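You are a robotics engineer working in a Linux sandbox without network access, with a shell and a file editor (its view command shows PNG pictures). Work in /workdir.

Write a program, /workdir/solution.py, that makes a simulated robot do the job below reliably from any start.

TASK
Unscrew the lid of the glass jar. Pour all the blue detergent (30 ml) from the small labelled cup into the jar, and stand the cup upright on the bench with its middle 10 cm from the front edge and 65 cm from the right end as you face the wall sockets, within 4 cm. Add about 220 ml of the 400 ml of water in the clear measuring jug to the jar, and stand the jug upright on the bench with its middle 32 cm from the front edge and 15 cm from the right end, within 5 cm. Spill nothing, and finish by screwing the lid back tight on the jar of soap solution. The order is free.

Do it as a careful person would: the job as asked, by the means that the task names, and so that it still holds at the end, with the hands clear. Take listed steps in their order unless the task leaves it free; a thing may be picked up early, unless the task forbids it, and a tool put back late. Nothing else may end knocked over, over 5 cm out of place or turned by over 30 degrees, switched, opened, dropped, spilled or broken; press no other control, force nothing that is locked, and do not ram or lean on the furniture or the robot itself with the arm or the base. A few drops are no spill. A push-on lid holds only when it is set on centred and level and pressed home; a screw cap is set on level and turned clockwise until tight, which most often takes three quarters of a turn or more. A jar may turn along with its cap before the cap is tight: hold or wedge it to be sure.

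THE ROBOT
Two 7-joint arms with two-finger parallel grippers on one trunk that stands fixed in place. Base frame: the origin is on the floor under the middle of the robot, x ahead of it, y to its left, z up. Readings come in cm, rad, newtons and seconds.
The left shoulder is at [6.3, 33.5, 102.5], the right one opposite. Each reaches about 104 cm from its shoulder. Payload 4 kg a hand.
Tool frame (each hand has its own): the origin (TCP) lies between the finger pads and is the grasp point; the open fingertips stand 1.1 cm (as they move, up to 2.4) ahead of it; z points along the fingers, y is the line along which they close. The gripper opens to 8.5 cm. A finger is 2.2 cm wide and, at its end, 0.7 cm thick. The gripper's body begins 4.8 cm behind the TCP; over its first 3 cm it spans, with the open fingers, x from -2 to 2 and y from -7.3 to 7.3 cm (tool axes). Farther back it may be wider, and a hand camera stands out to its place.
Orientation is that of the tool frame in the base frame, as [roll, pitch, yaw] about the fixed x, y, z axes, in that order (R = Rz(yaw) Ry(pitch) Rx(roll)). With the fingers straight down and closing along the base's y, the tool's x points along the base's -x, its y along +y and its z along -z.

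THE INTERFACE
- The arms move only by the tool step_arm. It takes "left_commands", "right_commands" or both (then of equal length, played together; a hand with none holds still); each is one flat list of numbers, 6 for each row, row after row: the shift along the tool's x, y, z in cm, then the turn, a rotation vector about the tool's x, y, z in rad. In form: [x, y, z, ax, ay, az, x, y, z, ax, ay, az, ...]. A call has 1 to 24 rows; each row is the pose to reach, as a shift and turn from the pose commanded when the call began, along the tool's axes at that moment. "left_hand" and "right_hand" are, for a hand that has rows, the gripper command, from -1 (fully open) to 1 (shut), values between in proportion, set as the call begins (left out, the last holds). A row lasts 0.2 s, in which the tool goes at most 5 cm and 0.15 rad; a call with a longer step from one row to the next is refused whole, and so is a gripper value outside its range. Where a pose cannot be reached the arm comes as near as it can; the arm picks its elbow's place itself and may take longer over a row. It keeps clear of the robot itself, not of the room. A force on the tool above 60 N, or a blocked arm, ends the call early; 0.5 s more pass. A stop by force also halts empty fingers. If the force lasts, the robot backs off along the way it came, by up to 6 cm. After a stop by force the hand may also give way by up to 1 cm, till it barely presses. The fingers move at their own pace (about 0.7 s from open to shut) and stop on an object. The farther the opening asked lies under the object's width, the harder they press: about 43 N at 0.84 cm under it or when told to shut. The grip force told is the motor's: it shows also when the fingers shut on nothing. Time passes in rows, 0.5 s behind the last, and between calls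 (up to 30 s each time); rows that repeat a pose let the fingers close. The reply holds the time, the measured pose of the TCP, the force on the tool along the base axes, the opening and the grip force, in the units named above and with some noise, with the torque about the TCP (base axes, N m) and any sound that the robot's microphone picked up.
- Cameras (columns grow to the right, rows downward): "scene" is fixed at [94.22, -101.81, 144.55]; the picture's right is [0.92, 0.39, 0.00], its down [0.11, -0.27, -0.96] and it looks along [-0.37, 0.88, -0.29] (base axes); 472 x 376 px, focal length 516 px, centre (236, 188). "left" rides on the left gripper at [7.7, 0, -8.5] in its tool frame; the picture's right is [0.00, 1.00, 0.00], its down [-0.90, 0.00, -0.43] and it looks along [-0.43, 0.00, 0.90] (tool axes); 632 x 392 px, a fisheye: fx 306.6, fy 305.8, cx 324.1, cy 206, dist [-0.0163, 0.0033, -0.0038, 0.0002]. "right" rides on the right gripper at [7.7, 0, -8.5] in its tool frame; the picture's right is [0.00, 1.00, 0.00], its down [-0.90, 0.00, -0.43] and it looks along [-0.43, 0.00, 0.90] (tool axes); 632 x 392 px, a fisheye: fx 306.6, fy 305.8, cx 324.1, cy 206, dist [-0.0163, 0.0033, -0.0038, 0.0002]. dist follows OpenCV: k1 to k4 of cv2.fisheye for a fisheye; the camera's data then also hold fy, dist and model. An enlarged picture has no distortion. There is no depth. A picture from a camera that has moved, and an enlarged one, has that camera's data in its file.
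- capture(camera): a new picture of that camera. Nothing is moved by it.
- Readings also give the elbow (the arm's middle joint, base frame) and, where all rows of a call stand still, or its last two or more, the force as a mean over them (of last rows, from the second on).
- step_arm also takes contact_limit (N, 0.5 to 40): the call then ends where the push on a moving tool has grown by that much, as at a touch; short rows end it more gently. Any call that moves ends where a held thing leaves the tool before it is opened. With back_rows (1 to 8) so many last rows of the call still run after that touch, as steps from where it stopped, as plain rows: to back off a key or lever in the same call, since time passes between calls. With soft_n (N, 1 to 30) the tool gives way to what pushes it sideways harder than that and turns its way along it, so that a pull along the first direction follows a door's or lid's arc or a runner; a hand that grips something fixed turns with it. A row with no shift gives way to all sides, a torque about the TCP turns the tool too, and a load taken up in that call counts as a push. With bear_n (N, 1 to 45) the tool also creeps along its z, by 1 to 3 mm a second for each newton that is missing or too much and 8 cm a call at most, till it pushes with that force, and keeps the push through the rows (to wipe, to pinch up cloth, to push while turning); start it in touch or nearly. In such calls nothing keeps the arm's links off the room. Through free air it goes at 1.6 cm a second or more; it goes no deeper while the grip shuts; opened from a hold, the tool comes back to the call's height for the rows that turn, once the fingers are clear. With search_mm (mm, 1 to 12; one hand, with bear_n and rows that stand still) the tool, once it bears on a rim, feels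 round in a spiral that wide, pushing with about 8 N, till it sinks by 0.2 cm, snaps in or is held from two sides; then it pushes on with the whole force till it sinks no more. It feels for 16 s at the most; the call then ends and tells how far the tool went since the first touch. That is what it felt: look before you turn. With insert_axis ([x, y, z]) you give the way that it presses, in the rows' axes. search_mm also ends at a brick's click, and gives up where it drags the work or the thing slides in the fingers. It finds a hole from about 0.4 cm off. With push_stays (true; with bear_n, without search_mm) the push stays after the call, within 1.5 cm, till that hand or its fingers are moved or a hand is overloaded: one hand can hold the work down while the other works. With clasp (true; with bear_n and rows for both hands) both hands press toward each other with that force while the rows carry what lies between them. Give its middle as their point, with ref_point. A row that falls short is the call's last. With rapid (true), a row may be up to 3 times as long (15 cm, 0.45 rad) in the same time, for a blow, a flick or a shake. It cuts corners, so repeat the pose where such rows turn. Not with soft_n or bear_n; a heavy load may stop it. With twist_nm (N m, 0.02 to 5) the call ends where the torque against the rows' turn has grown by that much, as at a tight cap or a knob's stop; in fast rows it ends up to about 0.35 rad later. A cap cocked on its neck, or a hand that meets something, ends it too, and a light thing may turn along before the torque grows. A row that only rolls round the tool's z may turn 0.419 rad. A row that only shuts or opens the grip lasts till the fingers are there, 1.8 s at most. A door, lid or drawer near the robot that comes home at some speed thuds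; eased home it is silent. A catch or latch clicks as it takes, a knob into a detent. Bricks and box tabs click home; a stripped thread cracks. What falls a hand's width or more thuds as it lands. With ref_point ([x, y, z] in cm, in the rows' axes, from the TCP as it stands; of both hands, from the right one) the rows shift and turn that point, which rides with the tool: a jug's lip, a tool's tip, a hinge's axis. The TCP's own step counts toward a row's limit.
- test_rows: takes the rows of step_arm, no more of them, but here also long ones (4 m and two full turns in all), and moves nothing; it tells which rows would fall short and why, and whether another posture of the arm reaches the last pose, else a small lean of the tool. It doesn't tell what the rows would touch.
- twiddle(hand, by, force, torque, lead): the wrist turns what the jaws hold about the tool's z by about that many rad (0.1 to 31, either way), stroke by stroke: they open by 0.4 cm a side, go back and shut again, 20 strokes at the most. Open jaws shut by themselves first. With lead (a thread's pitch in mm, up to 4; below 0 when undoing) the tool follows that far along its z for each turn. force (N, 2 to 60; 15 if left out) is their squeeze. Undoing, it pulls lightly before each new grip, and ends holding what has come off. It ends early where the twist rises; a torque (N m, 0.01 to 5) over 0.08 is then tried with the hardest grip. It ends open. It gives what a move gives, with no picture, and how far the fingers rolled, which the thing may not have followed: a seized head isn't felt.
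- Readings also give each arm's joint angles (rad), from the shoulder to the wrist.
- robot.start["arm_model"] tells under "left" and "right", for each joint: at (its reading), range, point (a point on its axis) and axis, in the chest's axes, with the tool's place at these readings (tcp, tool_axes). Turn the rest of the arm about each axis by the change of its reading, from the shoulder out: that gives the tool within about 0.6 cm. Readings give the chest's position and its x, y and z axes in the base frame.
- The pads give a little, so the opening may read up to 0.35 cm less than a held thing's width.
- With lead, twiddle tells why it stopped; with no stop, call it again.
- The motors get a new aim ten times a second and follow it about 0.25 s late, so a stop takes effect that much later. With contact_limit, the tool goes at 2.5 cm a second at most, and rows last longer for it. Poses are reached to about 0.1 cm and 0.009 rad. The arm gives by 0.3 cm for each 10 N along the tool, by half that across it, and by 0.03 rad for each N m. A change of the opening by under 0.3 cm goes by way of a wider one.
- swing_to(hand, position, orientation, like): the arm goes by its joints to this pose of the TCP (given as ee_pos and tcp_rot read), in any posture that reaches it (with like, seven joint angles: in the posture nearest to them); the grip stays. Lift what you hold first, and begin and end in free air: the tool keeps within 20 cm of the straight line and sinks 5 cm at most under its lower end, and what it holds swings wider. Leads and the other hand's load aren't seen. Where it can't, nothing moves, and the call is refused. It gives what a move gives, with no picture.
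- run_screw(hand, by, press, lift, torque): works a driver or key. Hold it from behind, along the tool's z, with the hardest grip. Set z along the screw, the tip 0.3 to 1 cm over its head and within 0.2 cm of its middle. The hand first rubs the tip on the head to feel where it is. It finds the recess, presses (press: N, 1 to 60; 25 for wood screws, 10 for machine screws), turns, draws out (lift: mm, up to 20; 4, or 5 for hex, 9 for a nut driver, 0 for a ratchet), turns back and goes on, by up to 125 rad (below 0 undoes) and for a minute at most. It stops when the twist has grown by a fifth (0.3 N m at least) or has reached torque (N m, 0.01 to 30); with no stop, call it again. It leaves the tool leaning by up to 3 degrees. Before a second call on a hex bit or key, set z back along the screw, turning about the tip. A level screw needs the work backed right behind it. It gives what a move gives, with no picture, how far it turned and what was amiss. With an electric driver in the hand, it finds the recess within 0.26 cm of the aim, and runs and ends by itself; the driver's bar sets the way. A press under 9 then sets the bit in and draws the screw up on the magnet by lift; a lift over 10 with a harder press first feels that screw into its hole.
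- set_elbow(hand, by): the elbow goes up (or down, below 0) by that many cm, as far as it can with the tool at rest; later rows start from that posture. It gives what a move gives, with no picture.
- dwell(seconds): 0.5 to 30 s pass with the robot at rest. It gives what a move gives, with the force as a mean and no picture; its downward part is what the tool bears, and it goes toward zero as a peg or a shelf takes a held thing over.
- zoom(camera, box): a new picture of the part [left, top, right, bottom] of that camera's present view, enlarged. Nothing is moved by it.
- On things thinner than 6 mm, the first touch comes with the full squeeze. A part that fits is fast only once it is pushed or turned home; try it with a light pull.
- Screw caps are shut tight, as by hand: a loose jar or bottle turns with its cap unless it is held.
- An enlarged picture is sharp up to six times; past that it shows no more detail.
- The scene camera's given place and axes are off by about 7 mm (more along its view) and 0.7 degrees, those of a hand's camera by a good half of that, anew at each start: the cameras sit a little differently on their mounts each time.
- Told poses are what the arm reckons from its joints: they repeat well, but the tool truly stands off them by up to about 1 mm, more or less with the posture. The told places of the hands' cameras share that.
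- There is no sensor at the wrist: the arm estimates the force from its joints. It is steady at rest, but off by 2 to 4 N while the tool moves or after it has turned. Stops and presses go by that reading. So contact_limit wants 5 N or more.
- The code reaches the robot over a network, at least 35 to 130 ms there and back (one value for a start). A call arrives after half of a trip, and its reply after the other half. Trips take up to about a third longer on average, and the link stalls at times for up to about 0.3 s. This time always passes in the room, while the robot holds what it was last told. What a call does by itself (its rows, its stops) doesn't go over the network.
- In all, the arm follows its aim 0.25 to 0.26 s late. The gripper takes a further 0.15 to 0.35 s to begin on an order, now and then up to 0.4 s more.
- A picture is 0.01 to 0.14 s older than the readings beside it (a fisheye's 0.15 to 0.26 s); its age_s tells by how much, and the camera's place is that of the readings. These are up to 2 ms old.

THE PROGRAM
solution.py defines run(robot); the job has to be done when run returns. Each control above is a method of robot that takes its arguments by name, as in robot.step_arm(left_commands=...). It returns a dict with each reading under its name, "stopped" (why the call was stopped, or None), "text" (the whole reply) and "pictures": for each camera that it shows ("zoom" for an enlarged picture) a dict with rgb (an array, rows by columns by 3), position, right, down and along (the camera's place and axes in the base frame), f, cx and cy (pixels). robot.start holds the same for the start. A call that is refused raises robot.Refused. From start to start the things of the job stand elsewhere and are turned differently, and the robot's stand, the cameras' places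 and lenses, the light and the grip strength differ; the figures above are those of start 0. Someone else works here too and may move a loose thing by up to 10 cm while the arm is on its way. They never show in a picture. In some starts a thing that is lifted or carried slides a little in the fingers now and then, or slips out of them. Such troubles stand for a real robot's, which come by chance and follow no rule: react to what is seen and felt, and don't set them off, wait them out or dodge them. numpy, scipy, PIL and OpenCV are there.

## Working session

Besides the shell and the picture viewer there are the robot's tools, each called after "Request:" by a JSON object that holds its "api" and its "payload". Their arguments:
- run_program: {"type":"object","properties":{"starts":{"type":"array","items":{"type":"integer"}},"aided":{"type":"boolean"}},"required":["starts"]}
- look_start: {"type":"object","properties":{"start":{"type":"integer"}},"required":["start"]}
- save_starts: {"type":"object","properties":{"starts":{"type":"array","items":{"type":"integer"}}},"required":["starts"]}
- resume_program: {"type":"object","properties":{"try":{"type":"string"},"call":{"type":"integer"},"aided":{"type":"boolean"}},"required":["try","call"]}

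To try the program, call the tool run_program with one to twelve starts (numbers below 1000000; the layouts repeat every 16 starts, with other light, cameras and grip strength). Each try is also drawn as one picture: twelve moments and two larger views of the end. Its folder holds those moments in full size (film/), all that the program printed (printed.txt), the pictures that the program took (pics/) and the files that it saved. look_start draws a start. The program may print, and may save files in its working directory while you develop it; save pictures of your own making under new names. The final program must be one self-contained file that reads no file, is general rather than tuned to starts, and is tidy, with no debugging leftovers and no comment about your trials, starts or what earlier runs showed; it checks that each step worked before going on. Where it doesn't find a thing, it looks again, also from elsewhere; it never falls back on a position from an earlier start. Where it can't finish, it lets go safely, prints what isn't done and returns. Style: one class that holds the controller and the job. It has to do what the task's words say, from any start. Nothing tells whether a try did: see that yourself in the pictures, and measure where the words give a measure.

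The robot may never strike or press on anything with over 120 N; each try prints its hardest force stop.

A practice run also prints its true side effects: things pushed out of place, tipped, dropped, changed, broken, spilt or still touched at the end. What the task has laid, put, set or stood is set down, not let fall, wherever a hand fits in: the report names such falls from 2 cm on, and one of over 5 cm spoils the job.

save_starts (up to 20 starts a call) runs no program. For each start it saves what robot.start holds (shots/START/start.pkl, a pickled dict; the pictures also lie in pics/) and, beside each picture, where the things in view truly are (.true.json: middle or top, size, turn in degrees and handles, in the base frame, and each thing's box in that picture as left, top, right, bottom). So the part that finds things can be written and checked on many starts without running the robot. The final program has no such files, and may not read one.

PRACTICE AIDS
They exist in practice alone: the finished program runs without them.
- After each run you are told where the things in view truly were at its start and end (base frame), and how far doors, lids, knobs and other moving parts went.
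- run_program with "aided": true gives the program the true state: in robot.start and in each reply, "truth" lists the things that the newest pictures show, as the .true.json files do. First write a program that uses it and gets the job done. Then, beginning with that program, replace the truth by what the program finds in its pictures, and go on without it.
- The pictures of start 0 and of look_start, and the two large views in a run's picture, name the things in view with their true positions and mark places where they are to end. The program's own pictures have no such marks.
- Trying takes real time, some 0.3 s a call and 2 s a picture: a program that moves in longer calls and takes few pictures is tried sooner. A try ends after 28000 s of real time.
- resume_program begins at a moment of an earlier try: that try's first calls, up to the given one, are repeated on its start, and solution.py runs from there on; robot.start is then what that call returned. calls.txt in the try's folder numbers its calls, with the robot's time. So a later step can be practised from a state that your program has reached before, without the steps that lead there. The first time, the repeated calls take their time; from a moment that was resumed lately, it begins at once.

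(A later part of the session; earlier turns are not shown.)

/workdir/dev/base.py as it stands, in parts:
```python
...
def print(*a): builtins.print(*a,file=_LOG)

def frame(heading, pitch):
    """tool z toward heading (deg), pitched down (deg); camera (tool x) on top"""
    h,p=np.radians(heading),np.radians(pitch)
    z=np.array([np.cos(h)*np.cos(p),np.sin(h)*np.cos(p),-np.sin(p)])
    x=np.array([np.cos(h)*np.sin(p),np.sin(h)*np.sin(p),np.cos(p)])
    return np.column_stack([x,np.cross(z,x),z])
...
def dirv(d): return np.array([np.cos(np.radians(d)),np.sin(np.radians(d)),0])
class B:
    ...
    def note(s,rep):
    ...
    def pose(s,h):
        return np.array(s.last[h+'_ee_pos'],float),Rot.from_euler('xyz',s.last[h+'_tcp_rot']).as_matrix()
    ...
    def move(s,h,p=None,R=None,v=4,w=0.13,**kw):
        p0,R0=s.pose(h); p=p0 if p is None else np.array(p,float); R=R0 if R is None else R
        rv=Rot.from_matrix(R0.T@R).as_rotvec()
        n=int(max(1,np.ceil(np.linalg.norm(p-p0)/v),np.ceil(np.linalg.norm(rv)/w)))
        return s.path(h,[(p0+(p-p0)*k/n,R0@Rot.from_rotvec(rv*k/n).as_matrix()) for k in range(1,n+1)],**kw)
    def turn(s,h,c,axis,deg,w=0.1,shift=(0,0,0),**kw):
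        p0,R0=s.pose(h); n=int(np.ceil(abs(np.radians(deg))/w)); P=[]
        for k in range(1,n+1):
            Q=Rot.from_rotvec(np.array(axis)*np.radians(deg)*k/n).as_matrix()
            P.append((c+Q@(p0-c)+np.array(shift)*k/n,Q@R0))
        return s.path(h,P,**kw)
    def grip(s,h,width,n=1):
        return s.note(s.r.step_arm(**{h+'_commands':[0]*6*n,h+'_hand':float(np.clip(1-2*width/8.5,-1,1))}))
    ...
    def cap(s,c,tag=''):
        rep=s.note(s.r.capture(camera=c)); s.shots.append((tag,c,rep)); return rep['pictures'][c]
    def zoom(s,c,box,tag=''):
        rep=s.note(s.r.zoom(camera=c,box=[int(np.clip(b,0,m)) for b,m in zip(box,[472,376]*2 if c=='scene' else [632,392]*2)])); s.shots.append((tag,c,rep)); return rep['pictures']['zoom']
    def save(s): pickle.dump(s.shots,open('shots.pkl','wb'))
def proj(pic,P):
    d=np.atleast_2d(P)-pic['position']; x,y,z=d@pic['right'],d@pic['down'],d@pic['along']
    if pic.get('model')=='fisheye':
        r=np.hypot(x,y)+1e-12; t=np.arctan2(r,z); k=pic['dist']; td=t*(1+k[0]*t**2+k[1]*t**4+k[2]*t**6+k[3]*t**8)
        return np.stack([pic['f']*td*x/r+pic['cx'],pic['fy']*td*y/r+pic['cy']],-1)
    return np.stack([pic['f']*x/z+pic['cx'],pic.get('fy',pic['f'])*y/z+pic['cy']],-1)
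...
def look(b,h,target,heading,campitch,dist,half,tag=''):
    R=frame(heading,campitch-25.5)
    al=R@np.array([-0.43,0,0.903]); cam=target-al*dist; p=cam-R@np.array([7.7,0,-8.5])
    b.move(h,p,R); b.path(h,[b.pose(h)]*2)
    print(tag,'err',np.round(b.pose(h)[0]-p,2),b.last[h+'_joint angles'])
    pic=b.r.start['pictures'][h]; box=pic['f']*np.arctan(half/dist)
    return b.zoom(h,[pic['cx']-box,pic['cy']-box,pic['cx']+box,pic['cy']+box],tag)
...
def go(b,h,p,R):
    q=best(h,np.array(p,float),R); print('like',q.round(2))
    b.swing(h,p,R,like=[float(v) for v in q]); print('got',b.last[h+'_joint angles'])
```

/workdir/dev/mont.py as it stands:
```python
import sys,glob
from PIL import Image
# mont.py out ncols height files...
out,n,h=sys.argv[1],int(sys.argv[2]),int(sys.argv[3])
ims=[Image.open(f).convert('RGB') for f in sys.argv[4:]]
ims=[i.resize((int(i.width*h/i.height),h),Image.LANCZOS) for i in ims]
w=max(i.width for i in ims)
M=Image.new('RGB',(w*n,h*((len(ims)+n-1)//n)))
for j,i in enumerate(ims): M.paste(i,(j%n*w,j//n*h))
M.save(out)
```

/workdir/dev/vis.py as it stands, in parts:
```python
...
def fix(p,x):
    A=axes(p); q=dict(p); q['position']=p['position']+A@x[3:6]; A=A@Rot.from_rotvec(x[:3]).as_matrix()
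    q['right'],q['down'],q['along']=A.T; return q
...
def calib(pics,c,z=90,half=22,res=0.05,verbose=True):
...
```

Request:
{"api": "resume_program", "payload": {"try": "008_start12", "call": 59, "aided": true}}

```text
start 12: the program ran to its end; ended at 243 s after 50 calls; force stops 0; side effects: none; picture: runs/012_start12/film.png
truly, at the start (base frame, cm): coin jar middle [58.8, -1.1, 94.2], turned -169.0 degrees; detergent cup middle [56.0, 16.8, 93.5], turned 93.0 degrees; measuring jug middle [60.6, -22.9, 97.2], turned -161.0 degrees; spray bottle trigger middle [68.3, 19.5, 112.5], turned to -0.0 degrees (shut 0.0, open 20.0); lid middle [58.8, -1.1, 98.7], turned -169.0 degrees; spray bottle middle [72.0, 19.5, 103.5], turned 0.0 degrees
truly, at the end (base frame, cm): coin jar middle [58.6, -1.1, 94.2], turned 177.0 degrees; detergent cup middle [55.1, 26.8, 93.5], turned 93.0 degrees; measuring jug middle [58.5, -23.6, 97.2], turned -149.0 degrees; spray bottle trigger middle [68.3, 19.5, 112.5], turned to -0.0 degrees (shut 0.0, open 20.0); lid middle [67.3, -10.0, 91.3], turned -74.0 degrees; spray bottle middle [72.0, 19.5, 103.5], turned 0.0 degrees; bath start key middle [73.2, -2.5, 94.6], slid to -0.0 (shut 0.0, open 0.3); test stand speed knob middle [71.2, 31.5, 93.9], turned to 0.0 degrees (shut 0.0, open 270.0); bath lid middle [79.8, 3.1, 105.0], turned -90.0 degrees; ultrasonic bath middle [80.0, 3.0, 96.8], turned -90.0 degrees; test flywheel middle [80.0, 39.0, 100.0], turned to -0.0 degrees (shut 0.0, open 360.0); sponge middle [57.1, 50.0, 91.6]; motor test stand middle [80.0, 39.0, 94.2], turned -90.0 degrees
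truly, parts that move: spray bottle trigger turns from 0 (shut) to 20 (open) degrees: -0 at the start, -0 to -0 on the way, -0 at the end; test stand speed knob turns from 0 (shut) to 270 (open) degrees: 0 at the start, 0 to 0 on the way, 0 at the end; bath start key slides from 0 (shut) to 3 (open) mm: -0 at the start, -0 to -0 on the way, -0 at the end; test flywheel turns from 0 (shut) to 360 (open) degrees: -0 at the start, -0 to -0 on the way, -0 at the end
```

```bash
cd /workdir; D=$(ls -d runs/* | tail -1); cat $D/log.txt | cut -c1-200; python3 dev/mont.py dev/m.png 2 420 $(ls $D/pics/*zoom.png | tail -1) $(ls $D/pics/*right.png | tail -1)
```

```text
like [ 1.6   0.63  0.95  2.19 -1.65 -1.04 -1.04]
got [1.592, 0.586, 0.946, 2.215, -1.616, -1.059, -1.051]
(7.3, 13.1, 0.4, 0) 41.9 1.26 [1.8, -1.0, 3.4] [0.14, -0.33, -0.36] [1.302, 0.904, 0.862, 2.232, -1.384, -0.908, -1.527] 
  grip (1.26, -0.9, 0, -125.0, array([-5.85,  6.15,  0.37]))
  lift (1.11, 0.8, 5, -125.0, array([-5.43,  6.53,  0.35]))
  tilt (1.15, 44.6, 49, -124.0, array([-5.55,  6.5 ,  0.32])) [1.358, 0.785, 0.927, 1.958, -1.621, -0.88, -0.244]
  wait (1.15, 44.5, 49, -124.0, array([-5.57,  6.5 ,  0.33]))
  back (1.11, 1.1, 6, -125.0, array([-5.47,  6.53,  0.3 ]))
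(7.3, 13.1, 0.4, 0.7) 24.9 1.26 [2.3, -0.4, 2.8] [0.0, -0.42, -0.71] [1.346, 0.929, 0.848, 2.101, -1.742, -0.951, -1.229] 
  grip (1.26, -0.7, 0, -133.0, array([-5.92,  6.1 ,  0.4 ]))
  lift (1.15, 0.7, 6, -133.0, array([-5.42,  6.53,  0.41]))
  tilt (1.15, 44.2, 49, -133.0, array([-5.52,  6.52,  0.38])) [1.281, 0.796, 0.796, 1.812, -1.829, -1.073, -0.061]
  wait (1.15, 44.6, 49, -133.0, array([-5.52,  6.53,  0.36]))
  back (1.15, 1.0, 6, -133.0, array([-5.44,  6.55,  0.38]))
(7.6, 13.4, 0.4, 0) 41.9 1.29 [2.3, -0.8, 0.8] [0.17, -0.57, -0.35] [1.347, 0.915, 0.859, 2.124, -1.714, -0.935, -1.255] 
  grip (1.29, -1.2, 1, -134.0, array([-5.95,  6.23,  0.27]))
  lift (1.15, 0.7, 7, -134.0, array([-5.38,  6.71,  0.17]))
  tilt (1.15, 44.7, 51, -134.0, array([-5.43,  6.7 ,  0.28])) [1.286, 0.789, 0.81, 1.815, -1.824, -1.066, -0.049]
  wait (1.15, 44.7, 51, -134.0, array([-5.49,  6.65,  0.22]))
  back (1.15, 1.2, 8, -134.0, array([-5.4 ,  6.74,  0.21]))
(7.1, 12.8, 0, 0) 41.4 1.07 [3.1, -0.4, 7.3] [-0.34, -0.62, -0.65] [1.339, 0.935, 0.831, 2.039, -1.873, -1.007, -1.114] 
  grip (1.07, -0.5, 0, -139.0, array([-5.65,  6.07, -0.05]))
  lift (1.07, 0.7, 2, -139.0, array([-5.54,  6.23, -0.05]))
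  tilt (1.07, 44.4, 46, -140.0, array([-5.58,  6.15,  0.01])) [1.241, 0.812, 0.745, 1.759, -1.906, -1.161, -0.01]
  wait (1.07, 44.4, 46, -140.0, array([-5.61,  6.16, -0.02]))
  back (1.07, 1.0, 3, -139.0, array([-5.56,  6.28, -0.05]))
```

```bash
cd /workdir; for d in runs/0*; do echo $d $(stat -c '%w' $d | cut -c12-19) $(stat -c '%y' $d/film.png 2>/dev/null| cut -c12-19) $(tail -1 $d/calls.txt 2>/dev/null); done; stat -c '%n %y' dev/e*.py | cut -c1-32
```

```text
runs/002_start4 00:22:10
runs/003_start3 00:23:59 00:00:00 15 26.6 s zoom
runs/004_start12 00:26:46 00:00:00 23 28.2 s zoom
runs/005_start12 00:29:15 00:00:00 48 88.1 s step_arm
runs/006_start12 00:37:15 00:00:00 45 81.5 s step_arm
runs/007_start12 00:41:59 00:00:00 55 66.9 s step_arm
runs/008_start12 00:45:55 00:00:00 59 129.4 s step_arm
runs/009_start12 00:52:34 00:00:00 108 210.6 s zoom
runs/010_start12 01:21:59 00:00:00 171 495.8 s step_arm
runs/011_start12 01:39:48 00:00:00 68 151.3 s step_arm
runs/012_start12 01:41:33 00:00:00 109 242.7 s step_arm
dev/e1.py 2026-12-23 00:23:14.62
dev/e2.py 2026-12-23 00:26:07.70
dev/e3.py 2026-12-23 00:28:33.18
dev/e4.py 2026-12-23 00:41:23.42
dev/e5.py 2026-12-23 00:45:22.87
dev/e6.py 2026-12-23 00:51:58.80
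dev/e7.py 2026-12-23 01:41:16.80
```

```bash
cd /workdir; cat > dev/e8.py <<'E'
def run(robot):
    b=B(robot); UP=np.array([0,0,1.]); J='measuring jug'; t0=time.time()
    def tr(tag):
        l=b.last; p,R=b.pose('right')
        print(tag,l['clock'],int(time.time()-t0),p,round(float(np.degrees(np.arcsin(R[2,0]))),1),b.T[J]['tilt'],(R.T@(np.array(b.T[J]['centre'])-p)).round(2),l['right_contact_force'][2],l['right_grip_width'],np.round(l['right_joint angles'],2))
    sc=b.cap('scene'); robot.start['pictures']['left']=b.cap('left')
    jar=np.array([58.6,-1.1,90]); yaw=b.T[J]['yaw']; jug=np.array(b.T[J]['centre'])-1.4*dirv(yaw); jug[2]=90
    b.move('left',b.pose('left')[0]+10*UP)
    look(b,'left',jar+[1,-4,9],-42,35,28,14)
    def shot(tag): b.zoom('left',[174,56,474,356],tag); tr(tag)
    b.move('right',b.pose('right')[0]+8*UP)
    def hook(yaw): return np.column_stack([dirv(yaw),-UP,dirv(yaw+90)])
    R=hook(yaw); g=jug+7.3*dirv(yaw)+13.3*UP-0.3*R[:,2]
    go(b,'right',g-7*R[:,2]+10*UP,R)
    b.move('right',g-7*R[:,2],R,grip=0.25)
    b.move('right',g,R,v=1.5); g=g-0.3*dirv(yaw); b.move('right',g,R); b.grip('right',0); tr('grip')
    b.move('right',g+5*UP,R,v=1); tr('lift')
    R=hook(-65); s=dirv(115); ax=-R[:,2]
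    l1=jar-3.8*s+19*UP
    b.move('right',l1-14*s-1.2*UP-0.3*R[:,2],R,v=2,w=0.08); shot('near')
    l2=jar-0.8*s+11*UP
    b.turn('right',l1,ax,35,shift=(l2-l1)*35/46,w=0.06); shot('35')
    b.turn('right',l1+(l2-l1)*35/46,ax,11,shift=(l2-l1)*11/46,w=0.03); shot('46')
    b.turn('right',l2,ax,8,w=0.007); shot('54')
    b.turn('right',l2,ax,5,w=0.006,shift=-0.5*UP); l2=l2-0.5*UP; shot('59')
    for k in range(2): b.note(robot.dwell(seconds=1)); shot('59')
    b.turn('right',l2,ax,3,w=0.006); shot('62')
    for k in range(3): b.note(robot.dwell(seconds=1)); shot('62')
    b.turn('right',l2,ax,-16,w=0.05,shift=0.5*UP); shot('46'); l2=l2+0.5*UP
    b.turn('right',l2,ax,-46,w=0.06,shift=l1-l2); shot('back')
    b.note(robot.dwell(seconds=2)); shot('back')
    R=hook(-75); g=np.array([77,-23,90])+7*dirv(-75)+13.3*UP-0.3*R[:,2]
    b.move('right',g+4*UP,R,v=2); b.move('right',g,R,v=0.6); tr('set'); b.grip('right',3.2); g=g+0.3*dirv(-75); b.move('right',g,R); b.move('right',g-7*R[:,2],R,v=1.5); tr('out')
    look(b,'left',jar+[0,0,5],-35,30,22,8,'jar')
    look(b,'left',jar+[0,0,5],-55,60,24,9,'jar')
    look(b,'left',jar+[0,0,5],0,80,26,11,'jar')
    b.move('right',g-7*R[:,2]+12*UP,R)
    look(b,'right',np.array([77,-23,95]),20,30,30,10,'jug')
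    look(b,'right',np.array([77,-23,95]),-20,55,32,12,'jug')
    look(b,'right',np.array([77,-23,95]),40,70,32,12,'jug')
    b.save()
E
cat dev/base.py dev/e8.py > solution.py
```

```text
(no output)
```

Request:
{"api": "resume_program", "payload": {"try": "008_start12", "call": 59, "aided": true}}

```text
start 12: the program crashed; ended at 216 s after 58 calls; force stops 0; side effects: none; picture: runs/013_start12/film.png
truly, at the start (base frame, cm): coin jar middle [58.8, -1.1, 94.2], turned -169.0 degrees; detergent cup middle [56.0, 16.8, 93.5], turned 93.0 degrees; measuring jug middle [60.6, -22.9, 97.2], turned -161.0 degrees; spray bottle trigger middle [68.3, 19.5, 112.5], turned to -0.0 degrees (shut 0.0, open 20.0); lid middle [58.8, -1.1, 98.7], turned -169.0 degrees; spray bottle middle [72.0, 19.5, 103.5], turned 0.0 degrees
truly, at the end (base frame, cm): coin jar middle [58.6, -1.1, 94.2], turned 177.0 degrees; detergent cup middle [55.1, 26.8, 93.5], turned 93.0 degrees; side bench top top [77.1, 37.0, 90.0], turned -90.0 degrees; measuring jug middle [76.4, -20.5, 97.2], turned -66.0 degrees; lid middle [68.5, -7.0, 91.3], turned -44.0 degrees; bath start key middle [73.2, -2.5, 94.6], slid to -0.0 (shut 0.0, open 0.3); spray bottle trigger middle [68.3, 19.5, 112.5], turned to -0.0 degrees (shut 0.0, open 20.0); bath lid middle [79.8, 3.1, 105.0], turned -90.0 degrees; spray bottle middle [72.0, 19.5, 103.5], turned 0.0 degrees; ultrasonic bath middle [80.0, 3.0, 96.8], turned -90.0 degrees; board eraser middle [96.0, -30.0, 91.4], turned -10.0 degrees; marker pen middle [96.0, -19.0, 90.9], turned -20.0 degrees; test stand speed knob middle [71.2, 31.5, 93.9], turned to 0.0 degrees (shut 0.0, open 270.0)
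truly, parts that move: spray bottle trigger turns from 0 (shut) to 20 (open) degrees: -0 at the start, -0 to -0 on the way, -0 at the end; test stand speed knob turns from 0 (shut) to 270 (open) degrees: 0 at the start, 0 to 0 on the way, 0 at the end; bath start key slides from 0 (shut) to 3 (open) mm: -0 at the start, -0 to -0 on the way, -0 at the end; test flywheel turns from 0 (shut) to 360 (open) degrees: -0 at the start, -0 to -0 on the way, -0 at the end; test stand run key slides from 0 (shut) to 3 (open) mm: -0 at the start, -0 to -0 on the way, -0 at the end
Traceback (most recent call last):
  File "solution.py", line 145, in run
    look(b,'right',np.array([77,-23,95]),20,30,30,10,'jug')
    ~~~~^^^^^^^^^^^^^^^^^^^^^^^^^^^^^^^^^^^^^^^^^^^^^^^^^^^
  File "solution.py", line 82, in look
    pic=b.r.start['pictures'][h]; box=pic['f']*np.arctan(half/dist)
        ~~~~~~~~~~~~~~~~~~~~~^^^
KeyError: 'right'
```

```bash
cd /workdir; D=$(ls -d runs/* | tail -1); cat $D/log.txt | cut -c1-200; python3 dev/mont.py dev/m.png 4 420 $(ls $D/pics/*zoom.png | sed -n '2p;4,6p;8p;12p;15,16p')
```

```text
 err [1.18 3.93 3.1 ] [-0.648, 0.393, -1.028, 2.531, 0.361, -0.911, 0.173]
like [ 1.6   0.62  0.95  2.18 -1.65 -1.04 -1.04]
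got [1.592, 0.585, 0.951, 2.215, -1.609, -1.058, -1.056]
grip 155.6 78 [ 57.61 -28.1  103.43] -0.1 3 [-5.14  6.04  1.27] 23.3 3.63 [ 1.3   0.9   0.86  2.22 -1.38 -0.9  -1.5 ]
STOP stopped in row 4 (right hand): the held thing left the tool; the commanded pose is now the measured one
lift 156.9 82 [ 57.89 -28.21 104.53] 1.1 0 [-5.37  7.21  1.1 ] -2.5 3.66 [ 1.31  0.85  0.88  2.21 -1.4  -0.88 -1.41]
near 160.3 94 [ 65.78 -17.36 107.8 ] -0.2 0 [ 1.16 10.49  4.24] -2.4 3.77 [ 0.64  0.68  0.78  2.3   0.4  -1.47 -2.12]
35 163.2 104 [ 64.08 -13.59 109.89] 35.0 0 [-2.94 13.44  4.27] -1.5 3.81 [ 0.92  0.69  1.01  2.33  0.34 -1.41 -1.63]
46 165.3 110 [ 63.13 -11.48 110.16] 45.9 0 [-3.99 14.49  4.26] -1.3 3.81 [ 1.03  0.71  1.08  2.33  0.3  -1.37 -1.48]
54 170.0 123 [ 62.62 -10.29 111.55] 54.0 0 [-6.37 15.65  4.19] -2.3 3.81 [ 1.12  0.69  1.14  2.33  0.3  -1.31 -1.36]
59 173.7 134 [ 62.16  -9.43 111.86] 58.9 0 [-7.43 16.05  4.27] -1.0 3.81 [ 1.17  0.7   1.19  2.33  0.3  -1.29 -1.3 ]
59 175.4 141 [ 62.17  -9.44 111.85] 58.9 0 [-7.43 16.03  4.27] -1.1 3.81 [ 1.17  0.7   1.19  2.33  0.3  -1.29 -1.3 ]
59 177.1 147 [ 62.17  -9.44 111.85] 58.9 0 [-7.43 16.03  4.27] -1.1 3.81 [ 1.17  0.7   1.19  2.33  0.3  -1.29 -1.3 ]
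62 179.6 155 [ 61.9   -8.89 112.29] 61.8 0 [-8.32 16.4   4.23] -1.5 3.81 [ 1.2   0.7   1.22  2.33  0.29 -1.27 -1.26]
62 181.3 161 [ 61.9   -8.89 112.29] 61.7 0 [-8.31 16.41  4.22] -1.8 3.81 [ 1.2   0.7   1.22  2.33  0.29 -1.27 -1.26]
62 183.2 167 [ 61.9   -8.89 112.29] 61.7 0 [-8.31 16.41  4.22] -1.6 3.81 [ 1.2   0.7   1.21  2.33  0.29 -1.27 -1.26]
62 184.8 174 [ 61.9   -8.89 112.29] 61.7 0 [-8.31 16.41  4.22] -1.6 3.81 [ 1.2   0.7   1.21  2.33  0.29 -1.27 -1.26]
46 186.8 180 [ 63.16 -11.59 110.15] 46.2 0 [-4.14 14.38  4.31] -1.0 3.81 [ 1.03  0.71  1.08  2.34  0.3  -1.37 -1.47]
back 190.3 190 [ 65.83 -17.35 107.64] 0.0 0 [ 1.17 10.44  4.28] -2.5 3.81 [ 0.64  0.69  0.78  2.3   0.4  -1.48 -2.12]
back 193.0 198 [ 65.82 -17.34 107.67] 0.0 0 [ 1.18 10.47  4.28] -2.5 3.81 [ 0.64  0.69  0.78  2.3   0.4  -1.48 -2.12]
set 197.5 209 [ 78.5  -29.72 103.28] 0.0 0 [-8.9   6.08  0.06] -2.1 3.81 [ 0.39  0.93  0.77  1.95  0.33 -1.38 -2.26]
out 201.4 219 [ 71.78 -31.79 103.22] -0.1 0 [-9.68  6.03  7.41] -3.4 3.26 [ 0.35  0.88  0.78  2.16  0.4  -1.57 -2.2 ]
jar err [-0.33  4.   11.4 ] [-0.705, 0.461, -1.145, 2.529, 0.278, -0.888, 0.291]
jar err [-0.01  0.01 -0.02] [-0.754, 0.62, -1.353, 2.049, 0.571, 0.094, 0.143]
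jar err [-0.03  0.    0.03] [0.679, 0.361, -0.274, 1.464, 0.686, 1.028, -1.19]
jug err [ 0.12 -0.08 -0.05] [0.44, 0.946, 1.058, 2.498, 0.592, -1.955, -0.648]
```

```bash
cd /workdir; D=runs/013_start12; ls $D/film; sed -n '66,74p' $D/calls.txt; python3 dev/mont.py dev/m.png 3 420 $(ls $D/pics/*zoom.png | sed -n '2p;5p') $D/film/03*
```

```text
00_127s.png
01_129s.png
02_146s.png
03_146s.png
04_156s.png
05_165s.png
06_175s.png
07_185s.png
08_196s.png
09_196s.png
10_206s.png
11_216s.png
66 134.7 s step_arm
67 145.7 s swing_to
68 146.9 s step_arm
69 148.6 s step_arm
70 150.0 s step_arm
71 155.6 s step_arm
72 156.9 s step_arm
73 160.3 s step_arm
74 160.4 s zoom
```

View /workdir/dev/m.png

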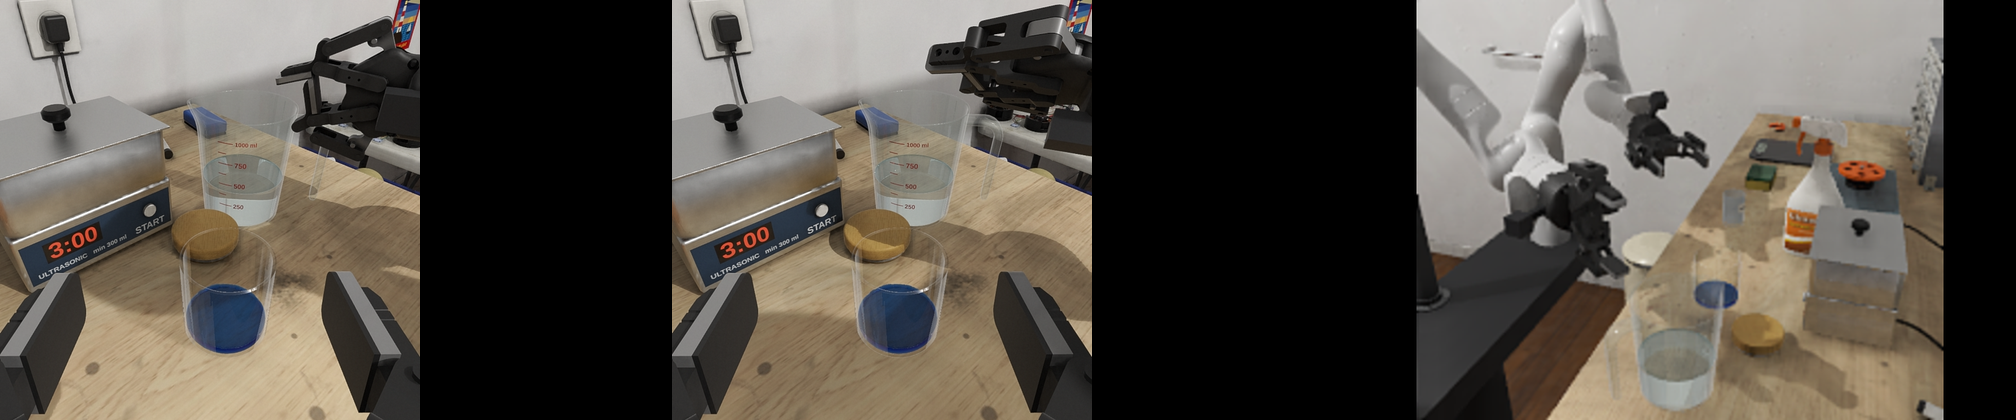

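```bash
cd /workdir; python3 - <<'E'
s=open('dev/e8.py').read()
a=s.index("    b.move('left',b.pose('left')[0]+10*UP)"); z=s.index("    b.move('right',g+5*UP,R,v=1)")
s=s[:a]+'''    robot.start['pictures']['right']=b.cap('right')
    def shot(tag): b.zoom('left',[174,56,474,356],tag); tr(tag)
    def hook(yaw): return np.column_stack([dirv(yaw),-UP,dirv(yaw+90)])
    R=hook(yaw); g=jug+7.35*dirv(yaw)+13.2*UP-0.3*R[:,2]
    b.move('right',g-5*R[:,2],R); tr('pre'); b.zoom('right',[174,92,474,392],'pre')
    b.move('right',g,R,v=1.5); tr('in'); b.zoom('right',[174,92,474,392],'in')
    print(b.grip('right',1.7)['stopped']); tr('half')
    g=g-0.35*dirv(yaw); b.move('right',g,R); tr('shift'); print(b.grip('right',0)['stopped']); tr('grip'); b.zoom('right',[174,92,474,392],'grip')
    if b.last['right_grip_width']>1.5: return
'''+s[z:]
open('dev/e8.py','w').write(s)
E
cat dev/base.py dev/e8.py > solution.py
```

```text
(no output)
```

Request:
{"api": "resume_program", "payload": {"try": "013_start12", "call": 68, "aided": true}}

```text
start 12: the program ran to its end; ended at 226 s after 64 calls; force stops 0; side effects: none; picture: runs/014_start12/film.png
truly, at the start (base frame, cm): coin jar middle [58.8, -1.1, 94.2], turned -169.0 degrees; detergent cup middle [56.0, 16.8, 93.5], turned 93.0 degrees; measuring jug middle [60.6, -22.9, 97.2], turned -161.0 degrees; spray bottle trigger middle [68.3, 19.5, 112.5], turned to -0.0 degrees (shut 0.0, open 20.0); lid middle [58.8, -1.1, 98.7], turned -169.0 degrees; spray bottle middle [72.0, 19.5, 103.5], turned 0.0 degrees
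truly, at the end (base frame, cm): coin jar middle [58.6, -1.1, 94.2], turned 177.0 degrees; detergent cup middle [55.1, 26.8, 93.5], turned 93.0 degrees; side bench top top [77.1, 37.0, 90.0], turned -90.0 degrees; measuring jug middle [77.2, -24.5, 97.2], turned -73.0 degrees; lid middle [67.4, -10.1, 91.3], turned -75.0 degrees; bath start key middle [73.2, -2.5, 94.6], slid to -0.0 (shut 0.0, open 0.3); spray bottle trigger middle [68.3, 19.5, 112.5], turned to -0.0 degrees (shut 0.0, open 20.0); bath lid middle [79.8, 3.1, 105.0], turned -90.0 degrees; spray bottle middle [72.0, 19.5, 103.5], turned 0.0 degrees; ultrasonic bath middle [80.0, 3.0, 96.8], turned -90.0 degrees; board eraser middle [96.0, -30.0, 91.4], turned -10.0 degrees; marker pen middle [96.0, -19.0, 90.9], turned -20.0 degrees; test stand speed knob middle [71.2, 31.5, 93.9], turned to 0.0 degrees (shut 0.0, open 270.0); bath cord middle [100.7, -8.3, 93.6]; bath plug middle [109.6, -9.0, 109.0], turned -90.0 degrees
truly, parts that move: spray bottle trigger turns from 0 (shut) to 20 (open) degrees: -0 at the start, -0 to -0 on the way, -0 at the end; test stand speed knob turns from 0 (shut) to 270 (open) degrees: 0 at the start, 0 to 0 on the way, 0 at the end; bath start key slides from 0 (shut) to 3 (open) mm: -0 at the start, -0 to -0 on the way, -0 at the end; test flywheel turns from 0 (shut) to 360 (open) degrees: -0 at the start, -0 to -0 on the way, -0 at the end; test stand run key slides from 0 (shut) to 3 (open) mm: -0 at the start, -0 to -0 on the way, -0 at the end
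```

```bash
cd /workdir; D=$(ls -d runs/* | tail -1); cat $D/log.txt | cut -c1-200; python3 dev/mont.py dev/m.png 4 420 $(ls $D/pics/*zoom.png | sed -n '1p;3,4p;6,8p;14p;17p')
```

```text
pre 148.1 7 [ 53.32 -25.51 103.14] 0.2 0 [-5.96  5.92  5.35] -0.1 3.18 [ 1.43  0.88  0.83  2.26 -1.54 -0.95 -1.43]
in 149.8 12 [ 57.44 -28.38 103.23] -0.5 0 [-5.88  6.08  0.31] -2.7 3.18 [ 1.31  0.91  0.87  2.23 -1.38 -0.89 -1.52]
None
half 151.1 16 [ 57.42 -28.37 103.22] -0.5 0 [-5.88  6.07  0.35] -2.7 1.7 [ 1.31  0.91  0.87  2.23 -1.38 -0.89 -1.52]
shift 151.8 18 [ 57.66 -28.19 103.22] 0.2 0 [-5.67  5.9   0.24] -3.2 1.7 [ 1.31  0.91  0.87  2.22 -1.39 -0.89 -1.5 ]
None
grip 153.3 21 [ 57.63 -28.14 103.33] 0.1 0 [-5.64  6.12  0.26] -0.4 1.04 [ 1.31  0.91  0.88  2.22 -1.39 -0.89 -1.5 ]
lift 155.2 27 [ 57.73 -28.08 108.07] 0.2 1 [-5.55  6.15  0.28] -6.5 1.04 [ 1.35  0.77  0.94  2.21 -1.4  -0.89 -1.33]
near 159.3 42 [ 65.89 -17.41 107.95] -0.3 1 [-5.48  6.18  0.29] -7.7 1.07 [ 0.63  0.68  0.78  2.29  0.42 -1.46 -2.13]
35 162.2 52 [ 64.04 -13.53 110.16] 34.0 34 [-5.6   6.06  0.2 ] -2.6 1.04 [ 0.91  0.67  1.    2.32  0.35 -1.39 -1.63]
46 164.3 86 [ 63.12 -11.44 110.27] 45.7 45 [-5.6   6.1   0.13] -4.2 1.04 [ 1.03  0.7   1.07  2.33  0.3  -1.36 -1.47]
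54 169.8 221 [ 62.58 -10.23 111.54] 53.8 54 [-5.63  6.09  0.17] -8.2 1.04 [ 1.12  0.68  1.14  2.33  0.29 -1.3  -1.35]
59 173.4 351 [ 62.13  -9.29 111.79] 58.8 59 [-5.64  6.12  0.19] -5.6 1.04 [ 1.17  0.69  1.17  2.33  0.28 -1.29 -1.28]
59 175.1 428 [ 62.14  -9.32 111.79] 58.8 59 [-5.66  6.09  0.19] -5.8 1.04 [ 1.17  0.69  1.17  2.33  0.28 -1.29 -1.28]
59 176.8 503 [ 62.14  -9.32 111.79] 58.8 59 [-5.66  6.09  0.2 ] -5.9 1.04 [ 1.17  0.69  1.17  2.33  0.28 -1.29 -1.28]
62 179.3 625 [ 61.88  -8.75 112.35] 61.9 62 [-5.66  6.07  0.2 ] -6.2 1.04 [ 1.21  0.69  1.21  2.33  0.28 -1.26 -1.25]
62 181.0 712 [ 61.88  -8.76 112.32] 61.8 62 [-5.59  6.13  0.16] -6.3 1.04 [ 1.21  0.7   1.21  2.33  0.28 -1.26 -1.25]
62 182.8 797 [ 61.88  -8.76 112.32] 61.8 62 [-5.59  6.13  0.16] -6.4 1.04 [ 1.21  0.7   1.21  2.33  0.28 -1.26 -1.25]
62 184.4 880 [ 61.88  -8.76 112.32] 61.8 62 [-5.59  6.13  0.16] -6.1 1.04 [ 1.21  0.69  1.21  2.33  0.28 -1.26 -1.25]
46 186.3 954 [ 63.09 -11.55 110.25] 46.2 46 [-5.64  6.04  0.15] -6.0 1.04 [ 1.03  0.7   1.08  2.34  0.3  -1.36 -1.46]
back 189.9 966 [ 65.82 -17.26 107.8 ] 0.0 2 [-5.52  6.1   0.15] -6.3 1.04 [ 0.64  0.68  0.77  2.3   0.41 -1.46 -2.11]
back 192.6 974 [ 65.82 -17.25 107.8 ] 0.1 2 [-5.53  6.09  0.15] -6.4 1.04 [ 0.64  0.68  0.77  2.29  0.41 -1.46 -2.11]
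set 197.2 984 [ 78.53 -29.93 103.44] -0.2 1 [-5.56  6.16  0.08] -3.1 1.04 [ 0.38  0.92  0.76  1.94  0.34 -1.38 -2.26]
out 201.0 991 [ 71.81 -31.94 103.36] -0.2 0 [-5.79  6.22  7.08] -1.9 3.26 [ 0.34  0.88  0.78  2.16  0.39 -1.57 -2.2 ]
jar err [-0.34  3.97 11.38] [-0.686, 0.442, -1.11, 2.529, 0.3, -0.895, 0.257]
jar err [ 0.02  0.06 -0.02] [-0.757, 0.627, -1.356, 2.053, 0.644, 0.093, 0.075]
jar err [ 0.03 -0.04  0.01] [0.635, 0.368, -0.337, 1.463, 0.714, 1.04, -1.208]
jug err [ 0.01 -0.08 -0.01] [0.44, 0.93, 1.051, 2.503, 0.599, -1.937, -0.637]
jug err [-0.12  0.03  0.03] [1.532, 0.63, 1.386, 1.84, 0.234, 0.328, -1.016]
jug err [ 0.02  0.03 -0.04] [-0.618, 0.473, -0.63, 1.349, -0.37, 0.848, 0.983]
```

View /workdir/dev/m.png

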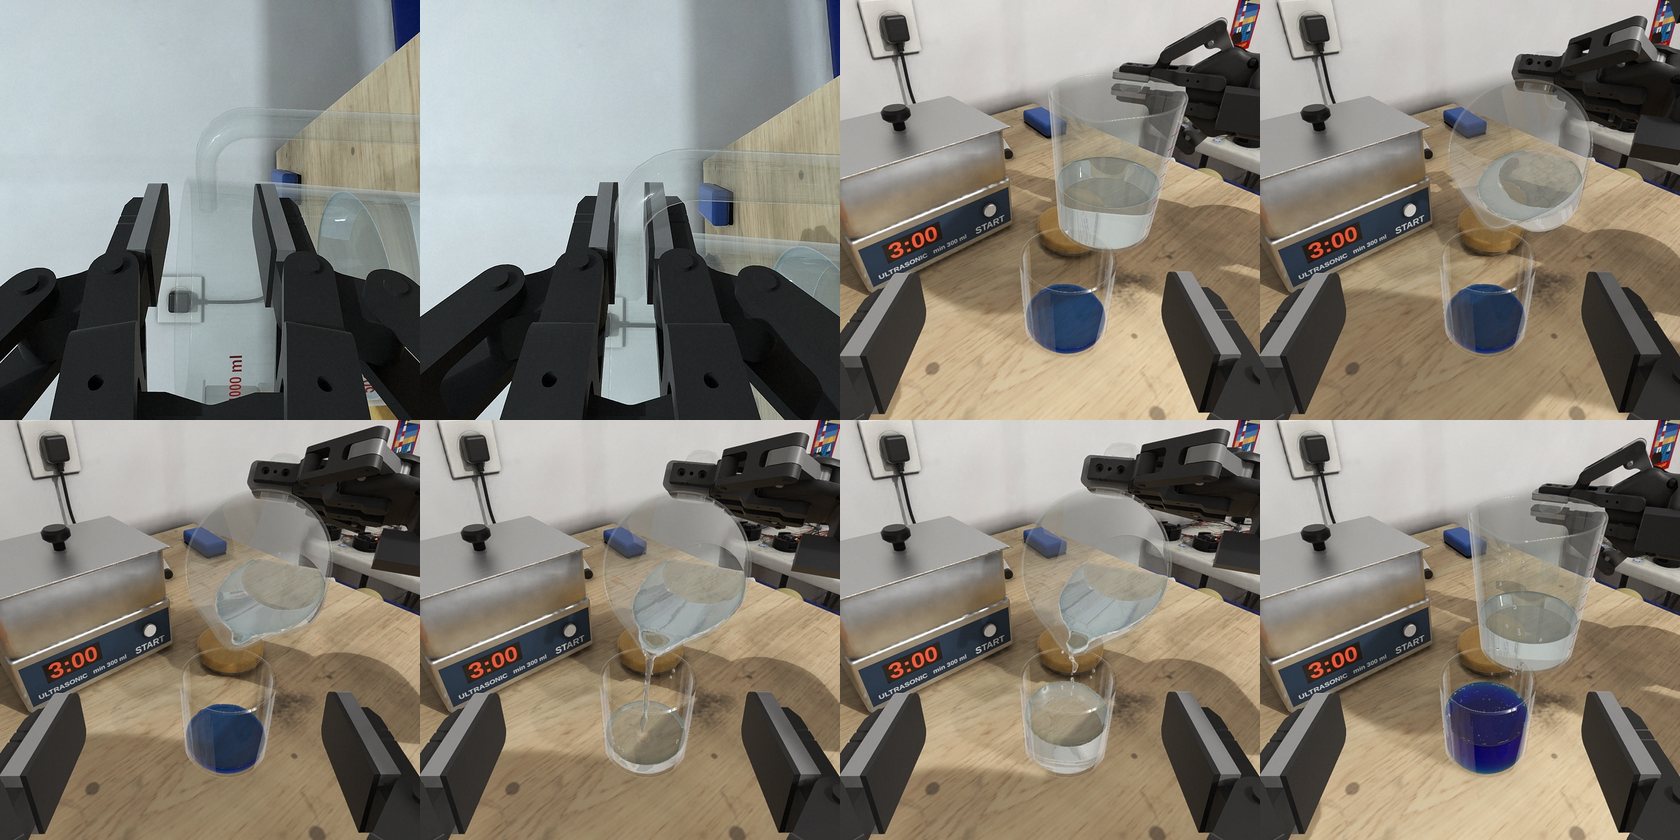

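```bash
cd /workdir/dev; cat > m2.py <<'E'
from vis import *
from scipy.ndimage import map_coordinates, gaussian_filter
S=pickle.load(open('../runs/014_start12/shots.pkl','rb'))
L=[(t,r['pictures']['zoom']) for t,c,r in S if c=='left' and 'zoom' in r['pictures']]
Rr=[(t,r['pictures']['zoom']) for t,c,r in S if c=='right' and t=='jug']
xl=calib([p for t,p in L[-4:]],[60,-2]); xr=np.array([-0.0055,-0.0041,-0.0023,0.0053,0.1735,0.5361])
L=[(t,fix(p,xl)) for t,p in L]; Rr=[fix(p,xr) for t,p in Rr]
S0=pickle.load(open('../runs/004_start12/shots.pkl','rb'))
P0=[fix(r['pictures']['zoom'],xr) for t,c,r in S0 if c=='right']
a=np.linspace(0,2*np.pi,180,endpoint=False); C=np.column_stack([np.cos(a),np.sin(a),0*a])
from scipy.optimize import minimize
def fit(pics,c,r,sel=slice(None)):
    G=[]
    for p in pics:
        g=np.log(p['rgb'].astype(float)+20); G.append([[gaussian_filter(g[...,k],1.0,order=o) for o in((0,1),(1,0))] for k in range(3)])
    def sc(x):
        s=0
        for p,g in zip(pics,G):
            uv=proj(p,x[:3]+x[3]*C)-0.5; t=np.roll(uv,1,0)-np.roll(uv,-1,0); t/=np.linalg.norm(t,axis=1)[:,None]
            e=np.sqrt(sum((map_coordinates(gx,uv.T[::-1],order=1)*t[:,1]-map_coordinates(gy,uv.T[::-1],order=1)*t[:,0])**2 for gx,gy in g))
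            s+=np.mean((e/(e+0.03))[sel])
        return -s/len(pics)
    rng=np.random.default_rng(0); x0=np.r_[c,r]; X=x0+rng.uniform(-1,1,(1500,4))*[.2,.2,.6,.2]; X=X[np.argsort([sc(x) for x in X])[:5]]
    o=min((minimize(sc,x,method='Nelder-Mead',options=dict(initial_simplex=np.vstack([x,x+0.04*np.eye(4)]))) for x in X),key=lambda o:o.fun)
    print(o.x.round(3),round(o.fun,3)); return o.x
def draw(p,xs):
    im=p['rgb'].copy()
    for x in xs:
        for u in proj(p,x[:3]+x[3]*C[::5]): cv2.circle(im,(int(u[0]),int(u[1])),1,(255,0,0),-1)
    return im
print('jug full'); A=[fit(P0,[61.92,-22.45,95.5],5.1),fit(P0[:5],[61.92,-22.45,90.3],4.75),fit(P0,[61.92,-22.45,104.5],5.9)]
print('jug after'); B=[fit(Rr,[76.8,-23.15,92.9],4.9),fit(Rr,[76.8,-23.15,90.3],4.75)]
P=[p for t,p in L[-4:]]
print('jar'); D=[fit(P,[58.6,-1.1,95.6],3.75),fit(P,[58.6,-1.1,90.4],3.75),fit(P,[58.6,-1.1,98.4],3.9)]
save('m.png',cv2.resize(np.vstack([np.hstack([draw(P0[2],A),draw(Rr[0],B),draw(Rr[1],B)]),np.hstack([draw(P[1],D),draw(P[3],D),L[-6][1]['rgb']])]),None,fx=0.75,fy=0.75,interpolation=cv2.INTER_AREA))
E
python3 m2.py
```

```text
[(0, 1, 305), (0, 2, 177), (0, 3, 218), (1, 2, 483), (1, 3, 284), (2, 3, 420)] [-0.0055 -0.0025  0.008   0.2894 -0.1977 -0.5631] 0.17295947180921578 0.023524731481610495
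jug full
[ 61.847 -22.328  95.533   5.092] -0.789
[ 61.883 -22.31   90.097   4.989] -0.502
[ 61.845 -22.322 104.405   5.957] -0.497
jug after
[ 76.658 -23.016  93.887   4.98 ] -0.765
[ 76.87  -22.929  90.409   5.007] -0.5
jar
[58.574 -1.065 94.362  3.713] -0.863
[58.702 -1.076 90.655  3.809] -0.602
[58.592 -1.064 98.407  3.697] -0.714
```

View /workdir/dev/m.png

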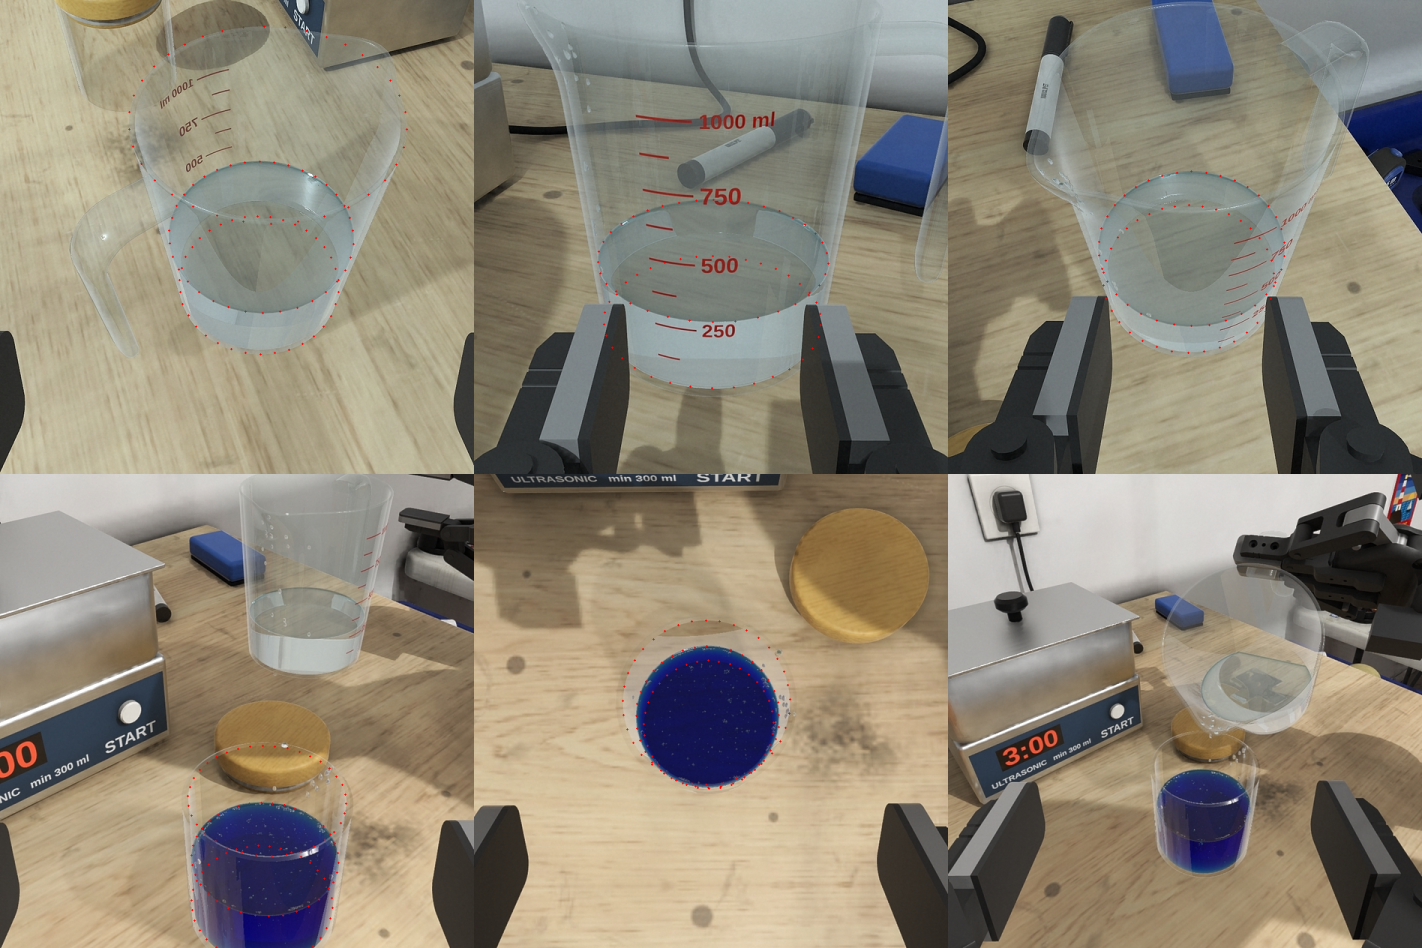

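```bash
cd /workdir
cat > dev/e9.py <<'E'
def both(b,T):
    a={};P={}
    for h,(p,R) in T.items():
        p0,R0=b.pose(h); P[h]=np.r_[R0.T@(np.array(p)-p0),Rot.from_matrix(R0.T@R).as_rotvec()]
    n=int(max(max(np.ceil(np.linalg.norm(v[:3])/4.5),np.ceil(np.linalg.norm(v[3:])/0.14)) for v in P.values()))
    r=b.note(b.r.step_arm(**{h+'_commands':[float(x) for k in list(range(1,n+1))+[n] for x in v*k/n] for h,v in P.items()}))
    print(r['stopped'],[((b.pose(h)[0]-T[h][0]).round(1),r[h+'_joint angles']) for h in T])
def cam(target,heading,campitch,dist):
    R=frame(heading,campitch-25.5); return np.array(target)-R@np.array([-0.43,0,0.903])*dist-R@np.array([7.7,0,-8.5]),R
def run(robot):
    b=B(robot); UP=np.array([0,0,1.]); t0=time.time()
    def z(h,half,tag):
        p=robot.start['pictures'][h]; half=min(half,p['cy'],392-p['cy']); b.zoom(h,[p['cx']-half,p['cy']-half,p['cx']+half,p['cy']+half],tag)
    V=[lambda s:([48,22*s,120],frame(180,90)),lambda s:([54,24*s,120],frame(90*s,90)),lambda s:cam([63,20*s-5,90],0,88,42),lambda s:cam([63,14*s-5,90],-25*s,58,42)]
    for k,v in enumerate(V):
        both(b,{'left':v(1),'right':v(-1)})
        for h in('left','right'): z(h,180,'s%d'%k)
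    J='measuring jug'; yaw=b.T[J]['yaw']; jug=np.array(b.T[J]['centre'])-1.4*dirv(yaw); jar=np.array(b.T['coin jar']['centre']); cup=np.array(b.T['detergent cup']['centre'])
    both(b,{'right':cam(jug,0,88,34),'left':cam(cup,-30,60,28)}); z('right',125,'jug'); z('left',140,'cup')
    both(b,{'right':cam(jar,45,75,30),'left':cam(jar,-40,52,30)}); z('right',140,'jar'); z('left',140,'jar')
    r=robot.test_rows(right_commands=[0,0,-5,0,0,0,0,0,80,0,0,0]); print(r)
    print(time.time()-t0, t0)
    b.save()
E
cat dev/base.py dev/e9.py > solution.py
```

```text
(no output)
```

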